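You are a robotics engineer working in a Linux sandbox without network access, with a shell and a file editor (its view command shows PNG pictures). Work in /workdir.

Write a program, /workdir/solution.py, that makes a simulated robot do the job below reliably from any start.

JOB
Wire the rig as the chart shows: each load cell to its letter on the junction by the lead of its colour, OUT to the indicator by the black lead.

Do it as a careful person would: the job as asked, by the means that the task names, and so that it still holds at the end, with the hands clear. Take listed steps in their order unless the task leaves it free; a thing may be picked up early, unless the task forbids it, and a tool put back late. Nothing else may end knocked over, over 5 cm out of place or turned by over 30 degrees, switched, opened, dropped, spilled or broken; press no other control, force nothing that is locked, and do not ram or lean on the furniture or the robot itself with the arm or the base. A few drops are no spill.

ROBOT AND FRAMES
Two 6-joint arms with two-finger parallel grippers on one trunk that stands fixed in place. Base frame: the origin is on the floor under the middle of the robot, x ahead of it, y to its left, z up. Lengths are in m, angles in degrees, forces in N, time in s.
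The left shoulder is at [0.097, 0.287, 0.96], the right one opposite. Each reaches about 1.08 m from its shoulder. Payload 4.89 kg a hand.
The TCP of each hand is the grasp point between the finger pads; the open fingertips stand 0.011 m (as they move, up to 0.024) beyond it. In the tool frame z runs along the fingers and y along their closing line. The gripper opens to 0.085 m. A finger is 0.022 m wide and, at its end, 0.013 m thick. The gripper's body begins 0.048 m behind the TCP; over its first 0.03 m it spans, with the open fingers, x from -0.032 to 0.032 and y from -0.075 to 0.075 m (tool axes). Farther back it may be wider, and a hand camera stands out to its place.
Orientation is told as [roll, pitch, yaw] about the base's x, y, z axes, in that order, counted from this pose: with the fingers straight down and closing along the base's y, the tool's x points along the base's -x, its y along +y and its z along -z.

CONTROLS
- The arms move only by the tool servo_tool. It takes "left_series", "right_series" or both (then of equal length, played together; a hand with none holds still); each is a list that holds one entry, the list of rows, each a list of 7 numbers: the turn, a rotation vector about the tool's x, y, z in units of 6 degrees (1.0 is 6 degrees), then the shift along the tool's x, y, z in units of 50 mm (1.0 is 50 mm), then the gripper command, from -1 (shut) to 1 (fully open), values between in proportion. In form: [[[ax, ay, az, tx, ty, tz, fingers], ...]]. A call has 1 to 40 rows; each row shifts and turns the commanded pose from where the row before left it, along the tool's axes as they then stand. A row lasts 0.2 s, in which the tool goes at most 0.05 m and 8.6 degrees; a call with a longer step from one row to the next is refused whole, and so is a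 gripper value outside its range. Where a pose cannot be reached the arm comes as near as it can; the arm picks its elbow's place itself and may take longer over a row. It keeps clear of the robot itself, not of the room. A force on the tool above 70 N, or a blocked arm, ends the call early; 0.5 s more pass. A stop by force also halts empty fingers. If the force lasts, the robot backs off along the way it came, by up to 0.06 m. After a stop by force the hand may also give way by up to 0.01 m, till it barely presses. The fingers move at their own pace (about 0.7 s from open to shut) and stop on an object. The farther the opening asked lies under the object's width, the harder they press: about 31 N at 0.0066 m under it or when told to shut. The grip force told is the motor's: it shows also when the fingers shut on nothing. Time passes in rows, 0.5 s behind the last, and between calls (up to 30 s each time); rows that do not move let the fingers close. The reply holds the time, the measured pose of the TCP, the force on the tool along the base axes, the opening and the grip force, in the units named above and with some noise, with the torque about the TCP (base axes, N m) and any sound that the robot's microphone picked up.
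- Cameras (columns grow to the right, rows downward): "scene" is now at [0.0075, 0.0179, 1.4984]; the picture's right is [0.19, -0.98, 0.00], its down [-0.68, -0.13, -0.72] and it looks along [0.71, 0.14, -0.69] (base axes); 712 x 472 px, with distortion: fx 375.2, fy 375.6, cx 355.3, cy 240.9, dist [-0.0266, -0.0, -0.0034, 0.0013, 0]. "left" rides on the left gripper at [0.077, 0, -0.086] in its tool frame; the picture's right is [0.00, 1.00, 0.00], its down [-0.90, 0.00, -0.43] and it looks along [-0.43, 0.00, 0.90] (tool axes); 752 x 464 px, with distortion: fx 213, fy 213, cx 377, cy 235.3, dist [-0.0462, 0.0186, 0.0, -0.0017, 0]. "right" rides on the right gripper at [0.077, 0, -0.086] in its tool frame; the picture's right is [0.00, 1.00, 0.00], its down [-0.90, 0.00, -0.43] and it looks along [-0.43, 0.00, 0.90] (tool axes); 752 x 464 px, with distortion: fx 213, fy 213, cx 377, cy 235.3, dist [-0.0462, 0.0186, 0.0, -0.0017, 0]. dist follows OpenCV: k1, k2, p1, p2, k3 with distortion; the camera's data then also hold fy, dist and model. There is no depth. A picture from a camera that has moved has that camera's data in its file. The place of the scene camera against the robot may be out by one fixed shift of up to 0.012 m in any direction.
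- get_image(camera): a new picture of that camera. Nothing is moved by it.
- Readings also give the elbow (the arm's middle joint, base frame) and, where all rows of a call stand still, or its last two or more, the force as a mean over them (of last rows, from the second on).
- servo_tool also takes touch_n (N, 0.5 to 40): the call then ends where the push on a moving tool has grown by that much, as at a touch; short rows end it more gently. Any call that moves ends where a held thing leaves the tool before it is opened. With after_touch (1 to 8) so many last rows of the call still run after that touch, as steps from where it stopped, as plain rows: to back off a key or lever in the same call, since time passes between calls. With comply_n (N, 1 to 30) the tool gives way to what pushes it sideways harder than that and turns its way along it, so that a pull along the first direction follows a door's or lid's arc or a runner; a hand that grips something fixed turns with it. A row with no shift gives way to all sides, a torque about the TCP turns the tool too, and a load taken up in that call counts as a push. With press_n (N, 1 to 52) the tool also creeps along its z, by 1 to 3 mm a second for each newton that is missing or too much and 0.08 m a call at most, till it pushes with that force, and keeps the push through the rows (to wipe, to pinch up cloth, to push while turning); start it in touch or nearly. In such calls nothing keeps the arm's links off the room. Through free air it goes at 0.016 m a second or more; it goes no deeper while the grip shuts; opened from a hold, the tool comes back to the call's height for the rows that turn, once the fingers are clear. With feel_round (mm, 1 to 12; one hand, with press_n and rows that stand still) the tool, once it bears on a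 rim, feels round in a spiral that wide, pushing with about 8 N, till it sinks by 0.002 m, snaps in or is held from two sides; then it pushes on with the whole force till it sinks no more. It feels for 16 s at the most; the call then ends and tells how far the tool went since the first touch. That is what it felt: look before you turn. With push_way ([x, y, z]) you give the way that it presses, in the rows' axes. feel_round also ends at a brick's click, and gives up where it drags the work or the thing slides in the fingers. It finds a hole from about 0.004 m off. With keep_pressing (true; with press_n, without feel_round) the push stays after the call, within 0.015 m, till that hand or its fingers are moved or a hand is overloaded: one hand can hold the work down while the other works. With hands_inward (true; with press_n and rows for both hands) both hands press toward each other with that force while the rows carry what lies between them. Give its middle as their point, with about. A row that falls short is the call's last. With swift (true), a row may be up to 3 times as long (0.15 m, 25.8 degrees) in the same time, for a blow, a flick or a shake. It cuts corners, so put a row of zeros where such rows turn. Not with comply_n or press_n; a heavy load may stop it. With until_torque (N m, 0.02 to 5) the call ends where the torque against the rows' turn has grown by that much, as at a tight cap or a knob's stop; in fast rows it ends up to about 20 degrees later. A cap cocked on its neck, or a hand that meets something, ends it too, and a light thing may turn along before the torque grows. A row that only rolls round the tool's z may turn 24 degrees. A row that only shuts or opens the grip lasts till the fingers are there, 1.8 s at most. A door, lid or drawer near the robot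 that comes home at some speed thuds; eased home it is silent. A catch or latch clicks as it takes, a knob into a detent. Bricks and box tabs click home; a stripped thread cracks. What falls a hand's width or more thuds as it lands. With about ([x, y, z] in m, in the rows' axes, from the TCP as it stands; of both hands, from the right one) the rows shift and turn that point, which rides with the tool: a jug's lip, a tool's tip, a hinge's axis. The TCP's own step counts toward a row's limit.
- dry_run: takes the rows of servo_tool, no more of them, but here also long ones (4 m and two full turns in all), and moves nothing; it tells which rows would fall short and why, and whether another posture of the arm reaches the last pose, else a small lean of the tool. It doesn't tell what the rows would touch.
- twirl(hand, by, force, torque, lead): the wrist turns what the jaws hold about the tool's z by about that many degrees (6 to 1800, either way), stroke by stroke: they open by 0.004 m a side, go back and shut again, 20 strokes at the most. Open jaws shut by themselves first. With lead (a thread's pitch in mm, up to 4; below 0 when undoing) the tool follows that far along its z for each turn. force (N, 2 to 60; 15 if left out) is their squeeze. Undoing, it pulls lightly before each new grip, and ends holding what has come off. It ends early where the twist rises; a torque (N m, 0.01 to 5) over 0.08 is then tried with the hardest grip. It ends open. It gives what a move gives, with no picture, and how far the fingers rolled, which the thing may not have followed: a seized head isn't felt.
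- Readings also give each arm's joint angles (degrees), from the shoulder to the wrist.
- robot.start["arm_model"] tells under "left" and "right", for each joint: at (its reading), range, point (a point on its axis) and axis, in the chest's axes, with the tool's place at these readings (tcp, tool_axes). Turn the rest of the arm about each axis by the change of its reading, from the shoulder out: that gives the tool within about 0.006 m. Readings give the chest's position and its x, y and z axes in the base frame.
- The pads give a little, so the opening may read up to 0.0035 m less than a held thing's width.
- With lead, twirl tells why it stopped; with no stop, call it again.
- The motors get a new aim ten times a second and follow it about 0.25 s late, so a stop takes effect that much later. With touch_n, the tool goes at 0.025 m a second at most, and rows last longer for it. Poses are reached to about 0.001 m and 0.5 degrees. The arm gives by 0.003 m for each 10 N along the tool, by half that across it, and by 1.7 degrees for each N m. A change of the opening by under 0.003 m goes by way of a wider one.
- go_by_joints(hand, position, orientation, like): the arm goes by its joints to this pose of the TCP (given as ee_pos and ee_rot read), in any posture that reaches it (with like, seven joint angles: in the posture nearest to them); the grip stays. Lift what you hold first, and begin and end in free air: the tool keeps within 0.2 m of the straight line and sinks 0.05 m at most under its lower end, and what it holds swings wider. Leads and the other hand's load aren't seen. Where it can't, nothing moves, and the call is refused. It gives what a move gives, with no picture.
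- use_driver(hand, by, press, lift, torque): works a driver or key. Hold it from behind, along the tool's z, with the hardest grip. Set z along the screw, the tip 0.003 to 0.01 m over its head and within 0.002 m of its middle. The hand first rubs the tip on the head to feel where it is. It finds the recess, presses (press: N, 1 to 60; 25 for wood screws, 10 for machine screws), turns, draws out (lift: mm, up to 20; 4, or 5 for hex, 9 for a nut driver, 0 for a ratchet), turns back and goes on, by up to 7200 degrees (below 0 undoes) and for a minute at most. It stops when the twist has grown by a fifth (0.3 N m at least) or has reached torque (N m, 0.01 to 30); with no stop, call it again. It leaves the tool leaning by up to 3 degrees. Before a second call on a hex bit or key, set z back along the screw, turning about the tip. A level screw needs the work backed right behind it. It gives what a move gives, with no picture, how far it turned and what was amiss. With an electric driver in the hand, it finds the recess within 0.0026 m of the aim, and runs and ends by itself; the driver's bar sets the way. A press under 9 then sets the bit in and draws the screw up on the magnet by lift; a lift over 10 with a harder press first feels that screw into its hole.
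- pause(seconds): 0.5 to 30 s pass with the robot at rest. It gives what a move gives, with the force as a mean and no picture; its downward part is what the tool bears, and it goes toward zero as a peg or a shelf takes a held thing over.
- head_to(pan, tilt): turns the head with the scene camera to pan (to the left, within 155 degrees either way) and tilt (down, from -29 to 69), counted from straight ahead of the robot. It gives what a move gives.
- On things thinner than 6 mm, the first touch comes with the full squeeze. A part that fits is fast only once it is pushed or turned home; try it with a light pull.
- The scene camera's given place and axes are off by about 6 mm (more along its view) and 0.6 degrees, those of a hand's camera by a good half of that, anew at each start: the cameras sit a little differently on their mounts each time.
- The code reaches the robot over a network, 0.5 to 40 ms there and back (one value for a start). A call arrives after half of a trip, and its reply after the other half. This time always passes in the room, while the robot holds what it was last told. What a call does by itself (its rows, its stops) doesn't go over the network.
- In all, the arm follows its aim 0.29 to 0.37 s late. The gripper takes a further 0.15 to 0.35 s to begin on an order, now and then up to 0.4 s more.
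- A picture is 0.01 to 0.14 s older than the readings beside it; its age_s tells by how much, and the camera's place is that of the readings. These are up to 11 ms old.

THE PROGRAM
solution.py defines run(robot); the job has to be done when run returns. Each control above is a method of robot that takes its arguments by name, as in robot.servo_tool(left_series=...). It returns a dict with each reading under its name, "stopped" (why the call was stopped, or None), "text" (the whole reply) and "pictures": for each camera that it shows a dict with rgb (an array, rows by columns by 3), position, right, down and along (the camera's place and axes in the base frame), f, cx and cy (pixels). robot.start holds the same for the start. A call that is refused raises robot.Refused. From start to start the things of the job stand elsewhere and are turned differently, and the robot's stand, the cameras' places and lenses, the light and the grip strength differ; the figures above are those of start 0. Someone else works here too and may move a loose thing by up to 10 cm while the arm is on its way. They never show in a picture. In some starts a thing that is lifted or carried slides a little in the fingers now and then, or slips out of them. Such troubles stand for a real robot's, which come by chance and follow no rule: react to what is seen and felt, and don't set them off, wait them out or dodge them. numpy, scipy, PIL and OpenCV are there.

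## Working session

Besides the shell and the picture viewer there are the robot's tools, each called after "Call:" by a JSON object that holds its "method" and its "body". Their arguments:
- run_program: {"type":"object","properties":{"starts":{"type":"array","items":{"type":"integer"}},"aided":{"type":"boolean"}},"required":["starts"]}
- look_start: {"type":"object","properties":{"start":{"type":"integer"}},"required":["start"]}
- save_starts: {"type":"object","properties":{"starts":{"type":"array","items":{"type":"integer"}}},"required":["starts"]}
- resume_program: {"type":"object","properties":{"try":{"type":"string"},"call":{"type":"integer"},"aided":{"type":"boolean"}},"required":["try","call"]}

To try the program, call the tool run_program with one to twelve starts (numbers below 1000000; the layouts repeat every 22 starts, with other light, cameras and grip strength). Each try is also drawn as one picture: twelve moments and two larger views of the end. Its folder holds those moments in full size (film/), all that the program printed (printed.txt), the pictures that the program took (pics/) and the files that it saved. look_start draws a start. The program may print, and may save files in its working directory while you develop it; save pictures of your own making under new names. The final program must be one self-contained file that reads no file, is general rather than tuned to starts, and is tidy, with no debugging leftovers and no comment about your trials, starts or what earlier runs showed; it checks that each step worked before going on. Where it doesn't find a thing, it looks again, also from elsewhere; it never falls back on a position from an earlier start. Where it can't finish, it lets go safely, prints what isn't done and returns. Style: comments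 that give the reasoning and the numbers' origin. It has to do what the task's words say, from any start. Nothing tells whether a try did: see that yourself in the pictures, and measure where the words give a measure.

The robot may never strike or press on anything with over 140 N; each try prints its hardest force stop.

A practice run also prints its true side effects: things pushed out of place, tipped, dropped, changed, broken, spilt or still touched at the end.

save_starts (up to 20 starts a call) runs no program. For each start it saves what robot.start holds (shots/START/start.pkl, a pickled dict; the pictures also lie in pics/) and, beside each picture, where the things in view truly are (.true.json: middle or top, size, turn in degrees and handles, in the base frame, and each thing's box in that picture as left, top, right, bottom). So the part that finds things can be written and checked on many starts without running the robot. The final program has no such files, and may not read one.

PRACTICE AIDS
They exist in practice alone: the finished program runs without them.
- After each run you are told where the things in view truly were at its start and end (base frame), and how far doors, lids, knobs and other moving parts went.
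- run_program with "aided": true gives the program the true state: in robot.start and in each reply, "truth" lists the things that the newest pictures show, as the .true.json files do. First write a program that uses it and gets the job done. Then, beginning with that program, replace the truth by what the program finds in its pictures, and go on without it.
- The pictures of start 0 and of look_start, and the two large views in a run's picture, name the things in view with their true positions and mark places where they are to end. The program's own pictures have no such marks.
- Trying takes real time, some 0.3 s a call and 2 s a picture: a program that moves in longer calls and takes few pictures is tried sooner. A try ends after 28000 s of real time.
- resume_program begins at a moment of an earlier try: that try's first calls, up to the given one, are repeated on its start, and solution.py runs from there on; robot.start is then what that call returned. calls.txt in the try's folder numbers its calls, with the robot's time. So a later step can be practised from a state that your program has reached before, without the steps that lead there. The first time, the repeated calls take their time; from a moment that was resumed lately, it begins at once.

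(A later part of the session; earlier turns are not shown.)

```bash
cd /workdir && cat src/1_base.py src/2_rig.py
```

```text
"""Wires the three-cell weighing rig."""
import itertools
from dataclasses import dataclass

import cv2
import numpy as np
from scipy import ndimage
from scipy.optimize import least_squares
from scipy.spatial.transform import Rotation

# ------------------------------------------------------------------ the parts
# Sizes in m, measured with the calibrated hand cameras.  Rig frame: origin on
# the table under the third cell's socket, x into the rig's front, y to the left.
SOCKET_Y = np.array([0.170, 0.085, 0.0, -0.099, -0.143, -0.187, -0.231, -0.335])
SOCKET_NAMES = ("the left cell", "the middle cell", "the right cell",
                "junction A", "junction B", "junction C", "OUT", "the indicator")
OUT, INDICATOR = 6, 7
SOCKET_Z = 0.040
TAG_Z = 0.060                  # middle of a cell's colour tag
BENCH_Z = 0.74                 # usual bench height: only a first guess, then measured
COLOURS = ("yellow", "green", "red", "black")
BLACK, METAL = 3, 4            # layers of a TopView, after the three tints
LEAD_LENGTH = (0.50, 0.50, 0.43, 0.43)     # from plug to plug
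UP = np.array([0.0, 0.0, 1.0])
FINGERS_DOWN = np.diag([-1.0, 1.0, -1.0])
FULL_GAP = 0.085


class Trouble(Exception):
    """The job cannot go on."""


class Setback(Exception):
    """A step did not work out; the hand lets go, and the bench is looked at anew."""


def unit(v):
    return v / np.linalg.norm(v, axis=-1, keepdims=True)


def wrap(degrees):
    return (degrees + 180) % 360 - 180


def turn(axes, *degrees):
    return Rotation.from_euler(axes, degrees if len(axes) > 1 else degrees[0], degrees=True).as_matrix()


def tool_axes(heading, lean=0.0, roll=0.0, rise=0.0):
    """Tool axes for something long that points along `heading` and `rise`s.

    The fingers close across it, point forward by `lean` and are rolled about it.
    """
    return turn("ZYX", heading, -rise, roll) @ turn("y", -lean) @ FINGERS_DOWN


def ramp(values, low, high):
    return np.clip((values - low) / (high - low), 0, 1)


# -------------------------------------------------------------------- pictures
class Picture:
    """A picture with its camera; `mount` is the camera's shift and turn on its holder."""

    def __init__(self, data, mount=np.zeros(6)):
        self.data = data
        self.rgb = np.ascontiguousarray(data["rgb"])
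        axes = np.stack([data["right"], data["down"], data["along"]], 1)
        self.position = data["position"] + axes @ mount[:3]
        self.axes = axes @ Rotation.from_rotvec(mount[3:]).as_matrix()

    def project(self, points):
        """Pixels of base points; far outside the picture for those that are not before the lens."""
        d = self.data
        c = (points - self.position) @ self.axes
        depth = np.maximum(c[..., 2], 1e-6)
        x, y = c[..., 0] / depth, c[..., 1] / depth
        r = x * x + y * y
        k1, k2, p1, p2, k3 = d.get("dist", np.zeros(5))
        s = 1 + r * (k1 + r * (k2 + r * k3))
        u = d["f"] * (x * s + 2 * p1 * x * y + p2 * (r + 2 * x * x)) + d["cx"]
        v = d.get("fy", d["f"]) * (y * s + 2 * p2 * x * y + p1 * (r + 2 * y * y)) + d["cy"]
        # Beyond 68 degrees off the axis (r > 6) the lens model folds back.
        return np.where((r < 6)[..., None], np.stack([u, v], -1), -1e3)

    def sample(self, points, image=None):
        """The picture's (or a layer's) values at an array of points; 0 outside it."""
        uv = self.project(points).astype(np.float32)
        image = self.rgb if image is None else image
        flat = uv.reshape(-1, uv.shape[-2], 2)
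        values = cv2.remap(image, flat[..., 0], flat[..., 1], cv2.INTER_LINEAR)
        return values.reshape(uv.shape[:-1] + image.shape[2:])


def tints(rgb):
    """How yellow, green and red each pixel is; 1 is a tag's or a plug's full colour."""
    r, g, b = np.moveaxis(rgb.astype(np.float32), -1, 0)
    total = r + g + b + 30     # the 30 keeps the grain of dark pixels from looking coloured
    return np.stack([(np.minimum(r, g) - b) / 0.30, (g - np.maximum(r, b)) / 0.20,
                     (r - np.maximum(g, b)) / 0.42], -1) / total[..., None]


def lattice(first, second):
    """All sums of a row of `first` and a row of `second`, as a 2-d array of points."""
    return np.asarray(first)[:, None] + np.asarray(second)[None]


# ------------------------------------------------------------------------ arms
class Arm:
    """One arm: its readings, its reach, its moves and its camera."""

    def __init__(self, robot, side, readings):
        self.robot, self.side, self.readings = robot, side, readings
        self.mount = np.zeros(6)
        self.balance = np.ones(3)  # gains that take the colour cast out of its camera
        self.gap = FULL_GAP        # the opening last asked for
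        self.heard = ""
        model = robot.start["arm_model"][side]
        point, axis = np.array(model["point"]), np.array(model["axis"])
        self.base = np.array(robot.start["chest position"]) + point[0]

        def in_plane(v):
            return np.linalg.norm(v - (v @ axis[1]) * axis[1])
        self.length = in_plane(point[3] - point[1]) + in_plane(point[4] - point[3])
        self.sideways = (point[5] - point[0]) @ axis[1]
        self.wrist_link = in_plane(point[6] - point[5] - ((point[6] - point[5]) @ axis[6]) * axis[6])
        self.hand_link = abs((np.array(model["tcp"]) - point[5]) @ axis[6])

    def read(self, name):
        return np.array(self.readings[f"{self.side}_{name}"], float)

    @property
    def position(self):
        return self.read("ee_pos")

    @property
    def axes(self):
        return turn("xyz", *self.read("ee_rot")) @ FINGERS_DOWN

    def posture(self, position, axes):
        """The arm's bearing (degrees) at a tool pose, and how far (m) it is from stretched out."""
        wrist = position - self.hand_link * axes[:, 2] - self.base
        bearing = np.arctan2(wrist[1], wrist[0]) - np.arcsin(self.sideways / np.hypot(*wrist[:2]))
        across = np.array([-np.sin(bearing), np.cos(bearing), 0])
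        forearm_end = wrist - self.sideways * across - self.wrist_link * unit(np.cross(axes[:, 2], across))
        return np.degrees(bearing), self.length - np.linalg.norm(forearm_end)

    def angles(self, position, axes):
        """Roll, pitch and yaw, the yaw counted the way round that the last joint can go."""
        roll, pitch, yaw = Rotation.from_matrix(axes @ FINGERS_DOWN).as_euler("xyz", degrees=True)
        bearing = self.posture(position, axes)[0]
        return np.array([roll, pitch, bearing + wrap(yaw - bearing)])

    def reaches(self, position, axes):
        """Within 12 mm of stretched out the elbow moves wildly; the last joint ends at 175 degrees."""
        bearing, spare = self.posture(position, axes)
        return spare > 0.012 and abs(self.angles(position, axes)[2] - bearing) < 165

    def note(self, reply):
        self.readings.update({k: v for k, v in reply.items() if k.startswith(("left_", "right_"))})
        self.heard += " " + str(reply.get("heard") or "")
        return reply["stopped"]

    def move(self, *poses, gap=None, step=0.045, still=0, **options):
        """Goes through (position, axes) poses in rows of `step`; returns why it stopped, if it did."""
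        if gap is not None:
            self.gap = gap
        fingers = float(np.clip(2 * self.gap / FULL_GAP - 1, -1, 1))
        position, axes = self.position, self.axes
        rows = []
        for goal, goal_axes in poses:
            start, first, last = position, self.angles(position, axes), self.angles(goal, goal_axes)
            count = int(max(np.linalg.norm(goal - start) / step, np.abs(last - first).sum() / 8)) + 1
            for share in np.arange(1, count + 1) / count:
                there = start + share * (goal - start)
                new = turn("xyz", *(first + share * (last - first))) @ FINGERS_DOWN
                spin = np.degrees(Rotation.from_matrix(axes.T @ new).as_rotvec())
                rows.append([*(spin / 6).tolist(), *((there - position) @ axes / 0.05).tolist(), fingers])
                position, axes = there, new
        rows += [[0.0] * 6 + [fingers]] * still
        for i in range(0, len(rows), 40):
            stopped = self.note(self.robot.servo_tool(**{self.side + "_series": [rows[i:i + 40]]}, **options))
            if stopped:
                return stopped
        return None

    def set_gap(self, gap):
        self.move(gap=gap, still=1)

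    def look(self):
        """A picture lags its readings by up to 0.14 s, so the arm first comes to rest."""
        self.note(self.robot.pause(seconds=0.5))
        return Picture(self.robot.get_image(camera=self.side)["pictures"][self.side], self.mount)


# --------------------------------------------------------------------- the rig
@dataclass
class Rig:
    origin: np.ndarray
    yaw: float

    def __post_init__(self):
        self.axes = turn("z", self.yaw)

    def to_base(self, points):
        return self.origin + np.asarray(points, float) @ self.axes.T

    def to_rig(self, points):
        return (np.asarray(points, float) - self.origin) @ self.axes

    def socket(self, index):
        return self.to_base([0, SOCKET_Y[index], SOCKET_Z])

    def pose(self, point, heading=0.0, lean=0.0, roll=0.0):
        return self.to_base(point), tool_axes(self.yaw + heading, lean, roll)


def spot_rig(picture):
    """The rig, to about 2 cm, in the head camera's picture, or None.

    Seen from above at the height of their tops, the cells are three patches of
    different colours with bare gaps, the junction is light and the indicator dark.
    """
    cell = 0.004
    xs, ys = np.arange(0.5, 1.25, cell), np.arange(-0.7, 1.0, cell)
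    level = BENCH_Z + 0.07
    top = picture.sample(lattice(np.outer(xs, [1, 0, 0]), np.outer(ys, [0, 1, 0]) + level * UP))
    colour = cv2.blur(np.clip(tints(top), 0, 1), (7, 9))
    vivid, grey = colour.max(2), top.astype(np.float32).mean(2)
    light = np.minimum(grey / np.percentile(grey[grey > 0], 70), 1)
    best, rig = 3.3, None      # the rig in full view scores about 4.5, the bare room about 2.5
    for yaw in range(-30, 31, 2):
        axes = turn("z", yaw)[:2, :2]

        def at(layer, x, y):
            down, right = axes @ [x, y] / cell
            return cv2.warpAffine(layer, np.array([[1, 0, right], [0, 1, down]]), layer.shape[1::-1],
                                  flags=cv2.INTER_LINEAR | cv2.WARP_INVERSE_MAP)
        tags = np.array([at(colour, 0.002, y) for y in SOCKET_Y[:3]])
        score = tags.max(3).sum(0) + tags.max(0).sum(2)
        score -= sum(at(vivid, 0.002, y) for y in np.arange(-0.5, 3) * SOCKET_Y[1])
        for y in SOCKET_Y[3:7]:
            score += 0.3 * (at(light, 0.008, y) - at(light, -0.016, y)) + 0.2 * at(light, 0.03, y)
        score -= 0.2 * sum(at(light, 0, SOCKET_Y[INDICATOR] - y) for y in (0.025, 0.065, 0.095))
        i, j = np.unravel_index(score.argmax(), score.shape)
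        if score[i, j] > best:
            best, rig = score[i, j], Rig(np.array([xs[i], ys[j], BENCH_Z]), float(yaw))
    return rig


def read_chart(picture, rig):
    """The colours of the chart's lines to the junction's A, B and C, which run one above the other; or None."""
    cell = 0.002
    chart = lattice(np.outer(np.arange(0.34, -0.04, -cell), UP), np.outer(np.arange(-0.3, 0.25, cell), [0, 1, 0]))
    # Seen as if it stood 0.17 m behind the sockets, a line is some 8 mm thick and 80 mm long.
    colour = cv2.blur(tints(picture.sample(rig.to_base(chart + [0.17, 0, 0]))), (25, 1))
    lines = colour[7:-7] - np.maximum(colour[:-14], colour[14:])
    rows, columns = np.unravel_index(lines.reshape(-1, 3).argmax(0), lines.shape[:2])
    if lines.max((0, 1)).min() < 0.2 or np.ptp(columns) * cell > 0.08 or np.diff(np.sort(rows)).min() * cell < 0.04:
        return None
    return tuple(int(c) for c in np.argsort(rows))


def read_tags(picture, rig, balance):
    """The colours of the three cells' tags, from the left."""
    patch = lattice(np.outer(np.arange(-0.012, 0.013, 0.002), [0, 1, 0]), np.outer(np.arange(-0.006, 0.007, 0.002), UP))
    tags = [np.clip(tints(picture.sample(rig.to_base(patch + [0, y, TAG_Z])) * balance), 0, 1).mean((0, 1))
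            for y in SOCKET_Y[:3]]
    return max(itertools.permutations(range(3)), key=lambda order: sum(tag[c] for tag, c in zip(tags, order)))


def front_view(picture, rig, y, half_width, half_height, cell):
    """The rig's front around socket height as if seen square on, with the point of each pixel."""
    across, down = (np.arange(-round(h / cell), round(h / cell) + 1) * cell for h in (half_width, half_height))
    points = rig.to_base(lattice(np.outer(SOCKET_Z - down, UP), np.outer(y - across, [0, 1, 0])))
    return picture.sample(points, picture.rgb.astype(np.float32).mean(2)), points


def hole_match(grey, cell, dark_front=False):
    """Likeness (up to 1) to a socket: a dark 6.4 mm dot or, on a dark front, its bright rim."""
    n = int(0.0075 / cell)
    radius = np.hypot(*np.mgrid[-n:n + 1, -n:n + 1]) * cell
    if dark_front:
        pattern = np.exp(-((radius - 0.0038) / 0.0009) ** 2) - 0.3 * (radius < 0.0028)
    else:
        pattern = ramp(radius, 0.0027, 0.0037)
    return np.pad(cv2.matchTemplate(grey, pattern.astype(np.float32), cv2.TM_CCOEFF_NORMED), n)


def match_row(picture, rig):
    """Shifts and turns a rough rig till its row of sockets lies on a hand picture's dots; or None."""
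    cell, half_width, half_height = 0.001, 0.32, 0.06
    middle = SOCKET_Y[:INDICATOR].mean()
    match = hole_match(front_view(picture, rig, middle, half_width, half_height, cell)[0], cell)
    camera = rig.to_rig(picture.position)
    shifts = np.array(list(itertools.product(np.arange(-0.04, 0.04, 0.002), np.arange(-0.03, 0.03, 0.0015),
                                             np.arange(-0.024, 0.024, 0.0015)))) + [0, middle, 0]
    best, found = 0.7, None    # mean likeness of the best five of the seven dots
    for yaw in np.arange(-6, 6.1, 0.75):
        along = turn("z", yaw)[:, 1]
        sights = lattice(shifts, np.outer(SOCKET_Y[:INDICATOR] - middle, along) + SOCKET_Z * UP) - camera
        on_front = camera - sights * camera[0] / sights[..., :1]
        rows = np.rint((SOCKET_Z + half_height - on_front[..., 2]) / cell).astype(int)
        columns = np.rint((middle + half_width - on_front[..., 1]) / cell).astype(int)
        scores = np.sort(match[rows.clip(0, len(match) - 1), columns.clip(0, match.shape[1] - 1)])[:, 2:].mean(1)
        if scores.max() > best:
            best, found = scores.max(), Rig(rig.to_base(shifts[scores.argmax()] - middle * along), rig.yaw + yaw)
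    return found


def find_hole(picture, rig, index, within):
    """The pixel of an empty socket within so far of where the rig has it, or None."""
    sight = rig.socket(index) - picture.position
    if unit(sight) @ rig.axes[:, 0] < 0.55 or np.linalg.norm(sight) > 0.36:
        return None            # too slanted or too small (under 4 pixels) to be exact
    cell = 0.0004
    grey, points = front_view(picture, rig, SOCKET_Y[index], within + 0.0075, within + 0.0075, cell)
    match = hole_match(grey, cell, index == INDICATOR)
    i, j = np.unravel_index(match.argmax(), match.shape)
    if match[i, j] < (0.75 if index == INDICATOR else 0.88):
        return None

    def summit(a, b, c):
        return np.clip((a - c) / (2 * (a - 2 * b + c)), -0.5, 0.5)
    point = (points[i, j] + summit(*match[i - 1:i + 2, j]) * (points[1, 0] - points[0, 0])
             + summit(*match[i, j - 1:j + 2]) * (points[0, 1] - points[0, 0]))
    return picture.project(point)


def colour_balance(picture, rig):
    """Gains that make the junction's bare front, below its sockets, grey."""
    front = lattice(np.outer(np.arange(0.024, 0.034, 0.002), UP), np.outer(np.linspace(*SOCKET_Y[[3, OUT]]), [0, 1, 0]))
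    grey = np.median(picture.sample(rig.to_base(front)), (0, 1)) + 1.0
    return np.clip(grey.mean() / grey, 0.8, 1.25)


def calibrate(views, rig):
    """Fits the rig's place and both cameras' mounts to the sockets seen in (arm, picture) views.

    A mount's error turns with the hand while the sockets stay, so views from
    hands turned different ways tell the two apart.
    """
    arms = list(dict.fromkeys(arm for arm, _ in views))
    for within in (0.012, 0.004):
        seen = []
        for arm, picture in views:
            picture = Picture(picture.data, arm.mount)
            holes = {k: find_hole(picture, rig, k, within) for k in range(len(SOCKET_Y))}
            holes = {k: pixel for k, pixel in holes.items() if pixel is not None}
            if holes:
                seen.append((arms.index(arm), picture.data, list(holes), np.array(list(holes.values()))))
        if not seen:
            return rig, 0, np.inf

        def misses(x):
            trial, mounts = Rig(x[:3], np.degrees(x[3])), x[4:].reshape(-1, 6)
            sockets = np.array([trial.socket(k) for k in range(len(SOCKET_Y))])
            pixels = [Picture(data, mounts[a]).project(sockets[ks]) - uv for a, data, ks, uv in seen]
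            # A dot is good to 0.15 pixels; a mount is off by about 4 mm and 0.4 degrees.
            return np.concatenate([np.ravel(np.vstack(pixels)) / 0.15, np.ravel(mounts / np.repeat([0.004, 0.007], 3))])
        start = np.concatenate([rig.origin, [np.radians(rig.yaw)]] + [arm.mount for arm in arms])
        fit = least_squares(misses, start, loss="soft_l1", f_scale=2, x_scale=0.001)
        rig = Rig(fit.x[:3], np.degrees(fit.x[3]))
        for arm, mount in zip(arms, fit.x[4:].reshape(-1, 6)):
            arm.mount = mount
    good_views = min(sum(a == i and len(ks) > 2 for a, _, ks, _ in seen) for i in range(len(arms)))
    return rig, good_views, np.median(np.abs(fit.fun[:-6 * len(arms)])) * 0.15
```

```bash
cd /workdir && cat src/3_see.py src/4_grasp.py; cat dev/log.py dev/tail_x2.py; cat tmp/ed.py; cat dev/sum.sh
```

```text
# ----------------------------------------------------------- plugs and cables
# Along a plug, from its middle: black boot -24..-14 mm, coloured body -14..7,
# metal ring 7..15, pin 15..25.  Body and ring are 16 mm thick, the cable 4.
PLUG_RADIUS, BODY_FRONT, RING_FRONT, PIN_TIP = 0.008, 0.007, 0.015, 0.025
OWN = -1                       # stands for the layer of the plug's own colour


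def direction(heading, rise=0.0):
    heading, rise = np.radians(heading), np.radians(rise)
    return np.stack([np.cos(heading) * np.cos(rise), np.sin(heading) * np.cos(rise),
                     np.sin(rise) * np.ones_like(heading)], -1)


def fingertip(gap):
    """How far the fingertips stand beyond the TCP: they swing on 57.5 mm links, from 11 to 24 mm."""
    return np.sqrt(0.0575 ** 2 - (gap / 2 - 0.0055) ** 2) - 0.033


@dataclass(eq=False)
class Plug:
    colour: int
    pose: np.ndarray           # x, y, z in the rig frame, heading and rise of the pin in degrees
    score: float = 0.0
    view: object = None        # the TopView that shows what lies round it

    @property
    def centre(self):
        return self.pose[:3]

    def point(self, along):
        return self.centre + along * direction(*self.pose[3:])


class TopView:
    """A hand picture redrawn as a map of the bench, and sorted into layers from 0 to 1."""

    def __init__(self, picture, rig, arm, middle, half_size, cell):
        self.picture, self.balance = picture, arm.balance
        self.camera, self.cell = rig.to_rig(picture.position), cell
        self.corner = np.asarray(middle[:2]) - half_size
        xs, ys = (self.corner[i] + np.arange(0, 2 * half_size[i], cell) for i in (0, 1))
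        self.points = lattice(np.outer(xs, [1, 0, 0]), np.outer(ys, [0, 1, 0]) + PLUG_RADIUS * UP)
        points = rig.to_base(self.points)
        u, v = np.moveaxis(picture.project(points), -1, 0)
        finger_row = picture.project(arm.position + arm.axes @ [0.013, 0, fingertip(arm.gap) + 0.001])[1]
        self.seen = (u > 0) & (u < picture.rgb.shape[1] - 1) & (v > 0) & (v < finger_row)
        self.rgb = picture.sample(points)
        on_bench = self.seen & (self.points[..., 0] < -0.004)

        # The bare bench under this light and shadow: a median over 5 cm, which no plug can sway.
        skip = max(round(0.002 / cell), 1)
        small, known = self.rgb[::skip, ::skip], on_bench[::skip, ::skip]
        nearest = ndimage.distance_transform_edt(~known, return_distances=False, return_indices=True)
        mirrored = np.clip(2 * nearest - np.indices(known.shape), 0, np.reshape(known.shape, (2, 1, 1)) - 1)
        bench = cv2.medianBlur(small[tuple(np.where(known[tuple(mirrored)], mirrored, nearest))], 25)
        bench = cv2.resize(cv2.blur(bench.astype(np.float32), (3, 3)), self.rgb.shape[1::-1])
        ratio = (self.rgb + np.float32(5)) / (bench + 5)

        colour = ramp(tints(self.rgb * arm.balance), 0.15, 0.6)
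        plain = 1 - colour.max(2)
        # Against the blue bench, black stands out most in blue and metal in red.  A shadow
        # keeps the bench's hue, while on grey things red gains some 35 % on blue.
        grey = ramp(ratio[..., 0] / ratio[..., 2], 1.05, 1.25)
        black = ramp(-ratio[..., 2], -0.9, -0.6) * (0.3 + 0.7 * grey) * plain
        metal = ramp(ratio[..., 0], 1.05, 1.4) * (0.3 + 0.7 * grey) * plain
        self.layers = (np.dstack([colour, black, metal]) * self.seen[..., None]).astype(np.float32)
        self.things = self.things_but(None)

    def things_but(self, colour):
        """Where plugs and cables of the other colours lie.  The bench gleams like metal, so that counts only at a plug."""
        things = ramp(self.layers[..., [c for c in range(METAL) if c != colour]].max(2), 0.4, 0.8)
        width = round(0.008 / self.cell)
        bodies = ndimage.maximum_filter(ndimage.minimum_filter(things, width), 3 * width)
        return np.maximum(things, bodies * ramp(self.layers[..., METAL], 0.3, 0.7)).astype(np.float32)

    def at(self, points, layer):
        """A layer's values where the camera sees these points of the rig frame."""
        image = np.ascontiguousarray(self.layers[..., layer]) if np.ndim(layer) == 0 else layer
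        sight = points - self.camera
        flat = (self.camera[:2] + sight[..., :2] * (PLUG_RADIUS - self.camera[2]) / sight[..., 2:] - self.corner)
        flat = (flat / self.cell).astype(np.float32).reshape(-1, flat.shape[-2], 2)
        return cv2.remap(image, flat[..., 1], flat[..., 0], cv2.INTER_LINEAR).reshape(points.shape[:-1])

    def covers(self, point):
        return self.at(point + 0.022 * direction(np.arange(0, 360, 45.0)), self.seen.astype(np.float32)).min() > 0.5


def outline(along, across, radius, outward, layer, weight):
    """Points on a plug's edge, on both sides of it; sizes in mm, `outward` along the plug (0: sideways)."""
    return [(s / 1000, side * t / 1000, np.sqrt(radius ** 2 - t ** 2) / 1000, outward, layer, weight)
            for s in along for t in across for side in (-1, 1)]


LYING_EDGES = np.array(
    outline((-11, -8, -5, -2, 1, 4), (8,), 8, 0, OWN, 1) + outline((-14,), (5.2, 6.4), 7.6, -1, OWN, 1)
    + outline((7,), (1, 3.5, 6), 8, 1, OWN, 1) + outline((7,), (1, 3.5, 6), 8, -1, METAL, 1)
    + outline((9.5, 12.5), (8,), 8, 0, METAL, 1) + outline((15,), (4.5, 6.3), 8, 1, METAL, 0.7)
    + outline((21,), (3,), 3, 0, METAL, 0.5) + outline((-19, -22), (3.2,), 3.2, 0, BLACK, 1))


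def edge_score(view, colour, poses, edges, margins):
    """For each pose, how much more of the right layer lies inside the plug's outline than outside."""
    axis = direction(poses[:, 3], poses[:, 4])[:, None]
    sight = unit(view.camera - poses[:, None, :3])
    ahead = (sight * axis).sum(-1, keepdims=True)
    top = unit(sight - ahead * axis)
    side, lengthwise = np.cross(top, axis), unit(axis - ahead * sight)
    along, across, height, outward = (edges[None, :, i, None] for i in range(4))
    # Where an end face is turned to the camera, its far rim is the outline.
    far_rim = (np.abs(along) > 0.01) & (outward * ahead > 0)
    points = poses[:, None, :3] + along * axis + across * side + np.where(far_rim, -height, height) * top
    normal = np.where(outward == 0, np.sign(across) * side, outward * lengthwise)
    score = np.zeros(len(poses))
    for layer in np.unique(edges[:, 4]):
        these = edges[:, 4] == layer
        steps = np.concatenate([-np.array(margins), margins])[:, None, None, None]
        values = view.at(points[:, these] + steps * normal[:, these], colour if layer == OWN else int(layer))
        score -= (np.sign(steps[..., 0]) * values).sum(0) @ edges[these, 5]
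    return score / len(margins) / edges[:, 5].sum()


def climb(score, pose, spread, rounds=7):
    """The best pose near this one, by drawing ever closer round the best samples."""
    draws = np.random.default_rng(0)
    spread = np.diag(np.asarray(spread, float))
    for _ in range(rounds):
        poses = np.vstack([pose, pose + draws.normal(size=(250, len(pose))) @ spread])
        scores = score(poses)
        best = poses[np.argsort(-scores)[:25]]
        pose, spread = best[0], 0.3 * spread + 0.7 * np.linalg.qr((best - best[0]) / 5, mode="r")
    return pose, scores.max()


def plug_score(views, colour, poses, margins=(0.0008, 0.002)):
    return np.mean([edge_score(view, colour, poses, LYING_EDGES, margins) for view in views], 0)


def find_plugs(view, colours):
    """The plugs of these colours that lie on the bench in this view."""
    tries = np.array(list(itertools.product(*[np.arange(-0.009, 0.01, 0.003)] * 2, [0], range(0, 360, 15), [0])))
    tries[:, :3] += 0.003 * direction(tries[:, 3])     # the body's middle is 3 mm behind the plug's
    plugs = []
    for colour in colours:
        width = round(0.011 / view.cell)
        # The closing fills the streak of gloss along a plug's back, some 3 mm wide.
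        layer = ndimage.grey_closing(view.layers[..., colour], round(0.004 / view.cell))
        solid = cv2.blur(layer * (view.points[..., 0] < 0.004), (width, width))
        solid = cv2.GaussianBlur(solid, (0, 0), 0.002 / view.cell)
        peaks = (solid > 0.55) & (solid == ndimage.maximum_filter(solid, width))
        for point in view.points[peaks][np.argsort(-solid[peaks])[:25]]:
            poses = tries + [*point, 0, 0]
            scores = plug_score([view], colour, poses, (0.003,))
            if scores.max() > 0.25:
                pose, score = climb(lambda p: plug_score([view], colour, p), poses[scores.argmax()],
                                    (0.0015, 0.0015, 1e-9, 7, 1e-9), 4)
                plugs.append(Plug(colour, pose, score, view))
    return distinct(plugs)


def distinct(plugs):
    """The best of those that are one and the same plug."""
    kept = []
    for plug in sorted(plugs, key=lambda p: -p.score):
        if all(np.linalg.norm(plug.centre - other.centre) > (0.015 if other.colour == plug.colour else 0.01)
               for other in kept):
            kept.append(plug)
    return kept


def ring_shift(picture, balance, colour, centre, axis, most):
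    """How far along its axis a plug stands from `centre`, from -14 mm to `most`; None if there is none.

    It is told by the edge between the body and the metal ring.
    """
    sight = picture.position - centre
    top = unit(sight - (sight @ axis) * axis)
    around = np.radians(np.arange(-50, 51, 10))
    skin = PLUG_RADIUS * (np.outer(np.cos(around), top) + np.outer(np.sin(around), np.cross(top, axis)))
    shifts = np.arange(-0.024, most + 0.004, 0.00025)
    rgb = picture.sample(centre + lattice(np.outer(BODY_FRONT + shifts, axis), skin)) * balance
    # A black body has about half the ring's brightness or less, which counts like a full tint.
    body = -np.log(rgb.mean(2) + 5) if colour == BLACK else tints(rgb)[..., colour]
    profile = np.median(body, 1)
    edges = np.arange(40, len(shifts) - 16)
    sharp = np.array([profile[i - 16:i].mean() - profile[i:i + 16].mean() for i in edges])
    long = np.array([np.median(profile[i - 40:i]) - profile[i:i + 16].mean() for i in edges])
    best = np.argmax(sharp * (long > 0.25))
    return shifts[edges[best]] if min(sharp[best], long[best]) > 0.25 else None


# -------------------------------------------------------------------- grasping
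PLUG_GAP = 2 * PLUG_RADIUS
PICK_GAP = 0.027               # 5.5 mm to spare on each side of a plug, and little room for stray cables
PINCH_GAP = 0.056              # spans a plug from the pin's tip to the boot's end
# The gripper's outside: height above the fingertips, half depth, half width with shut
# fingers, and what share of the opening adds to that width.
HAND_SHAPE = np.array([(0.0, 0.011, 0.009, 0.5), (0.018, 0.011, 0.013, 0.5), (0.037, 0.014, 0.019, 0.5),
                       (0.051, 0.0195, 0.032, 0.5), (0.072, 0.032, 0.048, 0.3), (0.096, 0.0375, 0.063, 0.1),
                       (0.15, 0.045, 0.05, 0.0)])
CAMERA_BOX = np.array(list(itertools.product((0.055, 0.099), (-0.022, 0, 0.022), (-0.108, -0.064))))
# The rig as boxes (least x, y, z, greatest x, y, z): fronts of cells and junction,
# the cells' taller backs, and the indicator with its buttons.
RIG_BOXES = [(0.0, -0.27, -1, 0.1, 0.205, 0.074), (0.03, -0.035, -1, 0.1, 0.205, 0.086),
             (0.0, -0.455, -1, 0.15, -0.303, 0.115), (-0.004, -0.455, -1, 0.1, -0.36, 0.06)]


def hand_points(gap):
    """Points all over the gripper and its camera, in the tool frame."""
    heights = np.arange(0, 0.15, 0.006)
    depth, width, share = (np.interp(heights, HAND_SHAPE[:, 0], column) for column in HAND_SHAPE.T[1:])
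    rings = [np.stack([i * depth, j * (width + share * gap), fingertip(gap) - heights], 1)
             for i in (-1, 0, 1) for j in (-1, -0.5, 0.5, 1)]
    return np.vstack(rings + [CAMERA_BOX])


def clearance(rig, filled, pose, gap):
    """How far the hand at this pose is from the rig and from the plugs in the `filled` sockets."""
    boxes = np.array(RIG_BOXES + [(-0.04, y - PLUG_RADIUS, SOCKET_Z - PLUG_RADIUS, 0, y + PLUG_RADIUS,
                                   SOCKET_Z + PLUG_RADIUS) for y in SOCKET_Y[list(filled)]])
    points = rig.to_rig(pose[0] + hand_points(gap) @ pose[1].T)[:, None]
    return np.linalg.norm(np.maximum(np.maximum(boxes[:, :3] - points, points - boxes[:, 3:]), 0), axis=2).min()


def backed(pose, distance):
    """The pose so far back along the fingers."""
    return pose[0] - distance * pose[1][:, 2], pose[1]


@dataclass
class Grip:
    """How a plug sits in the fingers: its middle in the tool frame, and their lean toward its pin."""
    middle: np.ndarray
    lean: float

    def pose(self, rig, point, heading=0.0, rise=0.0, roll=0.0):
        """The tool pose that has the plug's middle at this point of the rig frame."""
        axes = tool_axes(rig.yaw + heading, self.lean, roll, rise)
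        return rig.to_base(point) - axes @ self.middle, axes


@dataclass
class Grasp:
    plug: Plug
    arm: Arm
    grip: Grip
    pose: tuple
    landing: np.ndarray        # where, from the pose, the fingers come down before they slide in
    cost: float


def clutter(plug, along):
    """The share of the fingers' way that other things lie in; a cable across it makes about 0.15."""
    if plug.view is None:
        return 0.0
    side = np.arange(0.0115, PICK_GAP / 2 + 0.012, 0.001)
    points = lattice(np.outer(np.concatenate([-side, side]), direction(plug.pose[3] + 90)),
                     [plug.point(along + s) for s in np.arange(-0.013, 0.0135, 0.001)])
    return plug.view.at(points, plug.view.things).mean()


def grasps(rig, filled, arm, plug):
    """The ways for this arm to take this plug by its sides, the best first.

    Where something lies across it, the fingers come down ahead of it or astride
    its cable and slide along it, which shoves the other thing out of their way.
    """
    crowding = {s / 1000: clutter(plug, s / 1000) for s in range(-60, 61, 4)}
    along = min((-0.008, -0.004, 0.0), key=lambda s: crowding[s] + 2 * abs(s + 0.004))
    slides = sorted((20 * crowding[s] + (s != along) * (1.2 + 8 * abs(s - along)), s - along) for s in crowding)
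    tips = np.array([(x, y, fingertip(PLUG_GAP)) for x in (-0.011, 0.011) for y in (-0.02, 0.02)])
    found = []
    for lean, roll in itertools.product((0, 10, 20), (0, -5, 5, -10, 10)):
        axes = tool_axes(plug.pose[3], lean, roll, plug.pose[4])
        # The fingers go as far down round the plug as the bench lets their lowest corner.
        depth = max((plug.point(along)[2] + (tips @ axes[2]).min() - 0.0004) / axes[2, 2], 0.014)
        overlap = fingertip(PLUG_GAP) - depth
        grip = Grip(depth * UP - along * direction(180, lean), lean)
        pose = grip.pose(rig, plug.centre, *plug.pose[3:], roll)
        if overlap < 0.002 or not (arm.reaches(*pose) and arm.reaches(*backed(pose, 0.08))):
            continue
        room = min(clearance(rig, filled, backed(pose, d), PICK_GAP) for d in (0, 0.02))
        for cost, slide in slides if room > 0.003 else ():
            landing = slide * rig.axes @ direction(plug.pose[3])
            if not slide or all(arm.reaches(*p) and clearance(rig, filled, p, PICK_GAP) > 0.003
                                for p in (backed((pose[0] + landing, pose[1]), d) for d in (0, 0.03))):
                cost += 0.5 * ramp(-overlap, -0.006, -0.002) + 0.5 * ramp(-room, -0.01, -0.003)
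                found.append(Grasp(plug, arm, grip, pose, landing, cost + 0.01 * abs(lean - 10) + 0.01 * abs(roll)))
                break
    return sorted(found, key=lambda grasp: grasp.cost)


def entry_roll(rig, filled, arm, grip, socket):
    """The roll with which the arm can push a plug so gripped into this socket, or None."""
    for roll in (0, -10, 10, -20, 20):
        pose = grip.pose(rig, [-RING_FRONT, SOCKET_Y[socket], SOCKET_Z], roll=roll)
        if (arm.reaches(*pose) and arm.reaches(*backed(pose, 0.07))
                and clearance(rig, filled, pose, PICK_GAP) > 0.003):
            return roll
    return None


def pinches(rig, filled, arm, plug):
    """Poses and openings with which a hand that faces the rig can pinch a plug, however that lies.

    Such a hold is only good for moving the plug.  Up to 45 degrees askew, the
    fingers turn it square as they close.  Fingers that close along it must stay
    above its pin and boot (11 mm high), and meet its ends' upper rims.
    """
    skews = {heading: abs(wrap(2 * (plug.pose[3] - heading))) / 2 for heading in range(-60, 61, 10)}
    for heading in sorted(skews, key=lambda h: skews[h] if skews[h] <= 45 else 135 - skews[h]):
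        if 45 < skews[heading] < 75:
            continue
        skew, lengthwise = np.radians(skews[heading]), skews[heading] > 45
        gap = PINCH_GAP if lengthwise else PICK_GAP + PLUG_GAP * (1 / np.cos(skew) - 1) + 0.022 * np.tan(skew)
        for lean, back in itertools.product((20, 30), (0.0, 0.005)):
            tip = plug.point(-0.002) - back * direction(heading) + UP * (0.003 if lengthwise else -0.002)
            pose = backed(rig.pose(tip, heading, lean), fingertip(0.029 if lengthwise else PLUG_GAP))
            if (arm.reaches(*pose) and arm.reaches(*backed(pose, 0.08)) and min(
                    clearance(rig, filled, backed(pose, d), g) for d in (0, 0.025) for g in (gap, 0.03)) > 0.002):
                yield pose, gap
                break



# ---- dev logging
import pickle, time, traceback
np.set_printoptions(precision=4, suppress=True, linewidth=200)
LOG = open('log.txt', 'w'); SHOTS = []; T0 = time.time()
class Spy:
    def __init__(self, robot): self._r = robot; self.start = robot.start; self.t = 0; self.n = 0; self.pics = 0; self.truth = None
    def __getattr__(self, name):
        def call(**kw):
            r = getattr(self._r, name)(**kw); self.n += 1
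            self.t = r.get('t', self.t)
            if r.get('heard') or r.get('stopped'):
                side = 'left' if 'left_series' in kw else 'right'
                log('   !', name, r.get('heard'), str(r.get('stopped'))[11:90], r.get(side+'_wrist_force'))
            if name == 'get_image': self.pics += 1; self.truth = r.get('truth')
            return r
        return call
SPY = None
def log(*a): print(f'{SPY.t:6.1f} c{SPY.n} p{SPY.pics}', *a, file=LOG, flush=True)
def brief(x):
    if isinstance(x, Plug): return f'{COLOURS[x.colour][0]}[{x.pose[0]*1e3:.0f},{x.pose[1]*1e3:.0f},{x.pose[2]*1e3:.0f} h{x.pose[3]:.0f} r{x.pose[4]:.0f} s{x.score:.2f}]'
    if isinstance(x, Grasp): return f'G({brief(x.plug)} {x.arm.side} {brief(x.grip)} c{x.cost:.2f} land{np.linalg.norm(x.landing)*1e3:.0f})'
    if isinstance(x, Grip): return f'grip({x.middle[0]*1e3:.1f},{x.middle[2]*1e3:.1f} l{x.lean:.0f})'
    if isinstance(x, Arm): return x.side
    if isinstance(x, (list, tuple)): return ' '.join(map(brief, x))
    if isinstance(x, float): return f'{x:.3f}'
    if isinstance(x, np.ndarray) and x.ndim > 1: return ''
    return str(x)[:40]
gapinfo = lambda j: f"gap {float(j.active.read('finger_gap'))*1e3:.1f} at {(j.rig.to_rig(j.active.position)*1e3).round()}"
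def trace(cls, name, extra=None, before=False):
    f = getattr(cls, name)
    def g(self, *a, **k):
        if before: log('>>', name, brief(a))
        try: r = f(self, *a, **k)
        except Setback as e:
            if before: log('XX', name, e, gapinfo(self))
            raise
        if not before: log(name, '->', brief(r) if r is not None else '', extra(self) if extra else '')
        return r
    setattr(cls, name, g)
_look = Arm.look
def look(self):
    p = _look(self)
    import sys
    SHOTS.append(dict(tag=sys._getframe(1).f_code.co_name, n=SPY.pics, t=SPY.t, side=self.side, data={k: v for k, v in p.data.items() if k != 'rgb'}, jpg=cv2.imencode('.png', p.rgb)[1], truth=SPY.truth, pos=self.position, axes=self.axes, gap=self.gap, read_gap=float(self.read('finger_gap')), grip=getattr(self, 'grip', None) and (self.grip.middle, self.grip.lean), filled=set(JOB.filled)))
    return p
Arm.look = look
JOB = None
def begin(robot):
    global SPY, JOB
    SPY = Spy(robot); JOB = Job(SPY); return JOB
def finish():
    j = JOB
    if j.rig: pickle.dump(dict(shots=SHOTS, rig=(j.rig.origin, j.rig.yaw), mounts={a.side: a.mount for a in j.arms}, balance={a.side: a.balance for a in j.arms}), open('shots.pkl', 'wb'))
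    log('end', sorted(j.filled), f'real {time.time()-T0:.0f}s')
print = lambda *a, **k: (__builtins__['print'] if isinstance(__builtins__, dict) else __builtins__.print)(*a, **k) if k else log('PRINT', *a)
_rs = ring_shift; SLID = [None]
def ring_shift(*a):
    r = _rs(*a)
    if a[-1] == 0.014: SLID[0] = r and round(r * 1000, 1)
    return r
trace(Job, 'survey', lambda j: brief(j.plugs) + ' F' + ''.join(map(str, sorted(j.filled)))); trace(Job, 'close_look'); trace(Job, 'pick', gapinfo)
trace(Job, 'plug_in', lambda j: f'slid {SLID[0]} ' + gapinfo(j)); trace(Job, 'lay_down', lambda j: f'slid {SLID[0]}')
for n in ('finish', 'fetch', 'begin', 'set_aside'): trace(Job, n, before=True)
_lp = Job.laying_path
def laying_path(self, arm, grip, colour, spot, end, heading):
    r = _lp(self, arm, grip, colour, spot, end, heading)
    if r: log('   lay', spot[:2].round(2), end[:2].round(2))
    return r
Job.laying_path = laying_path
_mv = Arm.move
def move(self, *poses, **k):
    r = _mv(self, *poses, **k)
    if poses and not r and JOB.rig and np.linalg.norm(self.position - poses[-1][0]) > 0.002:
        import sys
        log('   miss', sys._getframe(1).f_code.co_name, ((self.position - poses[-1][0]) * 1e3).round(1), k)
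    return r
Arm.move = move
_seat = Job.seat; OUTS = []
def seat(self, socket, views):
    r = _seat(self, socket, views)
    if socket in self.filled and (r is None or abs(r) > 0.0012): log('   seat', socket, r and round(r * 1000, 1))
    return r
Job.seat = seat
_pi = Job.plug_in
def plug_in(self, arm, grip, socket): arm.grip = grip; return _pi(self, arm, grip, socket)
Job.plug_in = plug_in
MOST_STEPS = 30
_run = run
_init = Job.__init__
def init(self, robot):
    global JOB
    JOB = self; _init(self, robot)
Job.__init__ = init
def run(robot):
    global SPY
    SPY = Spy(robot); SPY.Refused = robot.Refused
    try: _run(SPY)
    except Exception: log(traceback.format_exc())
    finish()
def sub(path, old, new):
    s=open(path).read(); assert s.count(old)==1,(path,old[:50],s.count(old)); open(path,'w').write(s.replace(old,new))
def cut(path, a, b, new):
    s=open(path).read(); i=s.index(a); j=s.index(b,i) if b else len(s); open(path,'w').write(s[:i]+new+s[j:])
J='src/5_job.py'
#!/bin/bash
# usage: sum.sh NNN : one line per start with the sequence of steps
cd /workdir
for d in $(ls -d runs/$1_start* | sort -V); do python3 - $d <<'P'
import sys,re
d=sys.argv[1]; out=''
for l in open(d+'/log.txt'):
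    m=re.search(r'>> (finish|fetch|begin|set_aside) .*?([ygrb])\[',l)
    if m:
        k={'finish':'','fetch':'f','begin':'l','set_aside':'s'}[m[1]]; out+=' '+(k.upper()+':' if k else '')+m[2]+(l.split()[-1] if k not in ('f','s') else '')+('R' if ' right ' in l else '')+('~' if re.search(r'land[1-9]',l) else '')
    if ' XX ' in l: out+='(X '+' '.join(l.split(' gap')[0].split()[-4:])+')'
    if ' pop' in l: out+='{pop}'
    if 'its limit' in l: out+='{FORCE}'
    if 'thud' in l: out+='{thud}'
    if 'Not finished' in l or 'chart' in l or 'Error' in l or 'Refused' in l: out+=' !!'+l.strip()[-50:]
    if ' end ' in l: out+=' => '+('DONE' if '[0, 1, 2, 3, 4, 5, 6, 7]' in l else 'FAIL '+l[l.index('['):l.index(']')+1])+' t'+l.split()[0]+' '+l.split()[-1]
n=int(d.split('start')[1]); print(f'{n}/{n%22}:',out)
P
done
```

```bash
cd /workdir; ls; ls dev
```

```text
dev
pics
runs
shots
solution.py
src
src_012
src_013
src_014
src_015
src_017
src_019
start0
tmp
base.py
build.sh
cam.py
log.py
sheet.py
shots.py
sum.sh
tail_noise.py
tail_snag.py
tail_survey.py
tail_x1.py
tail_x2.py
```

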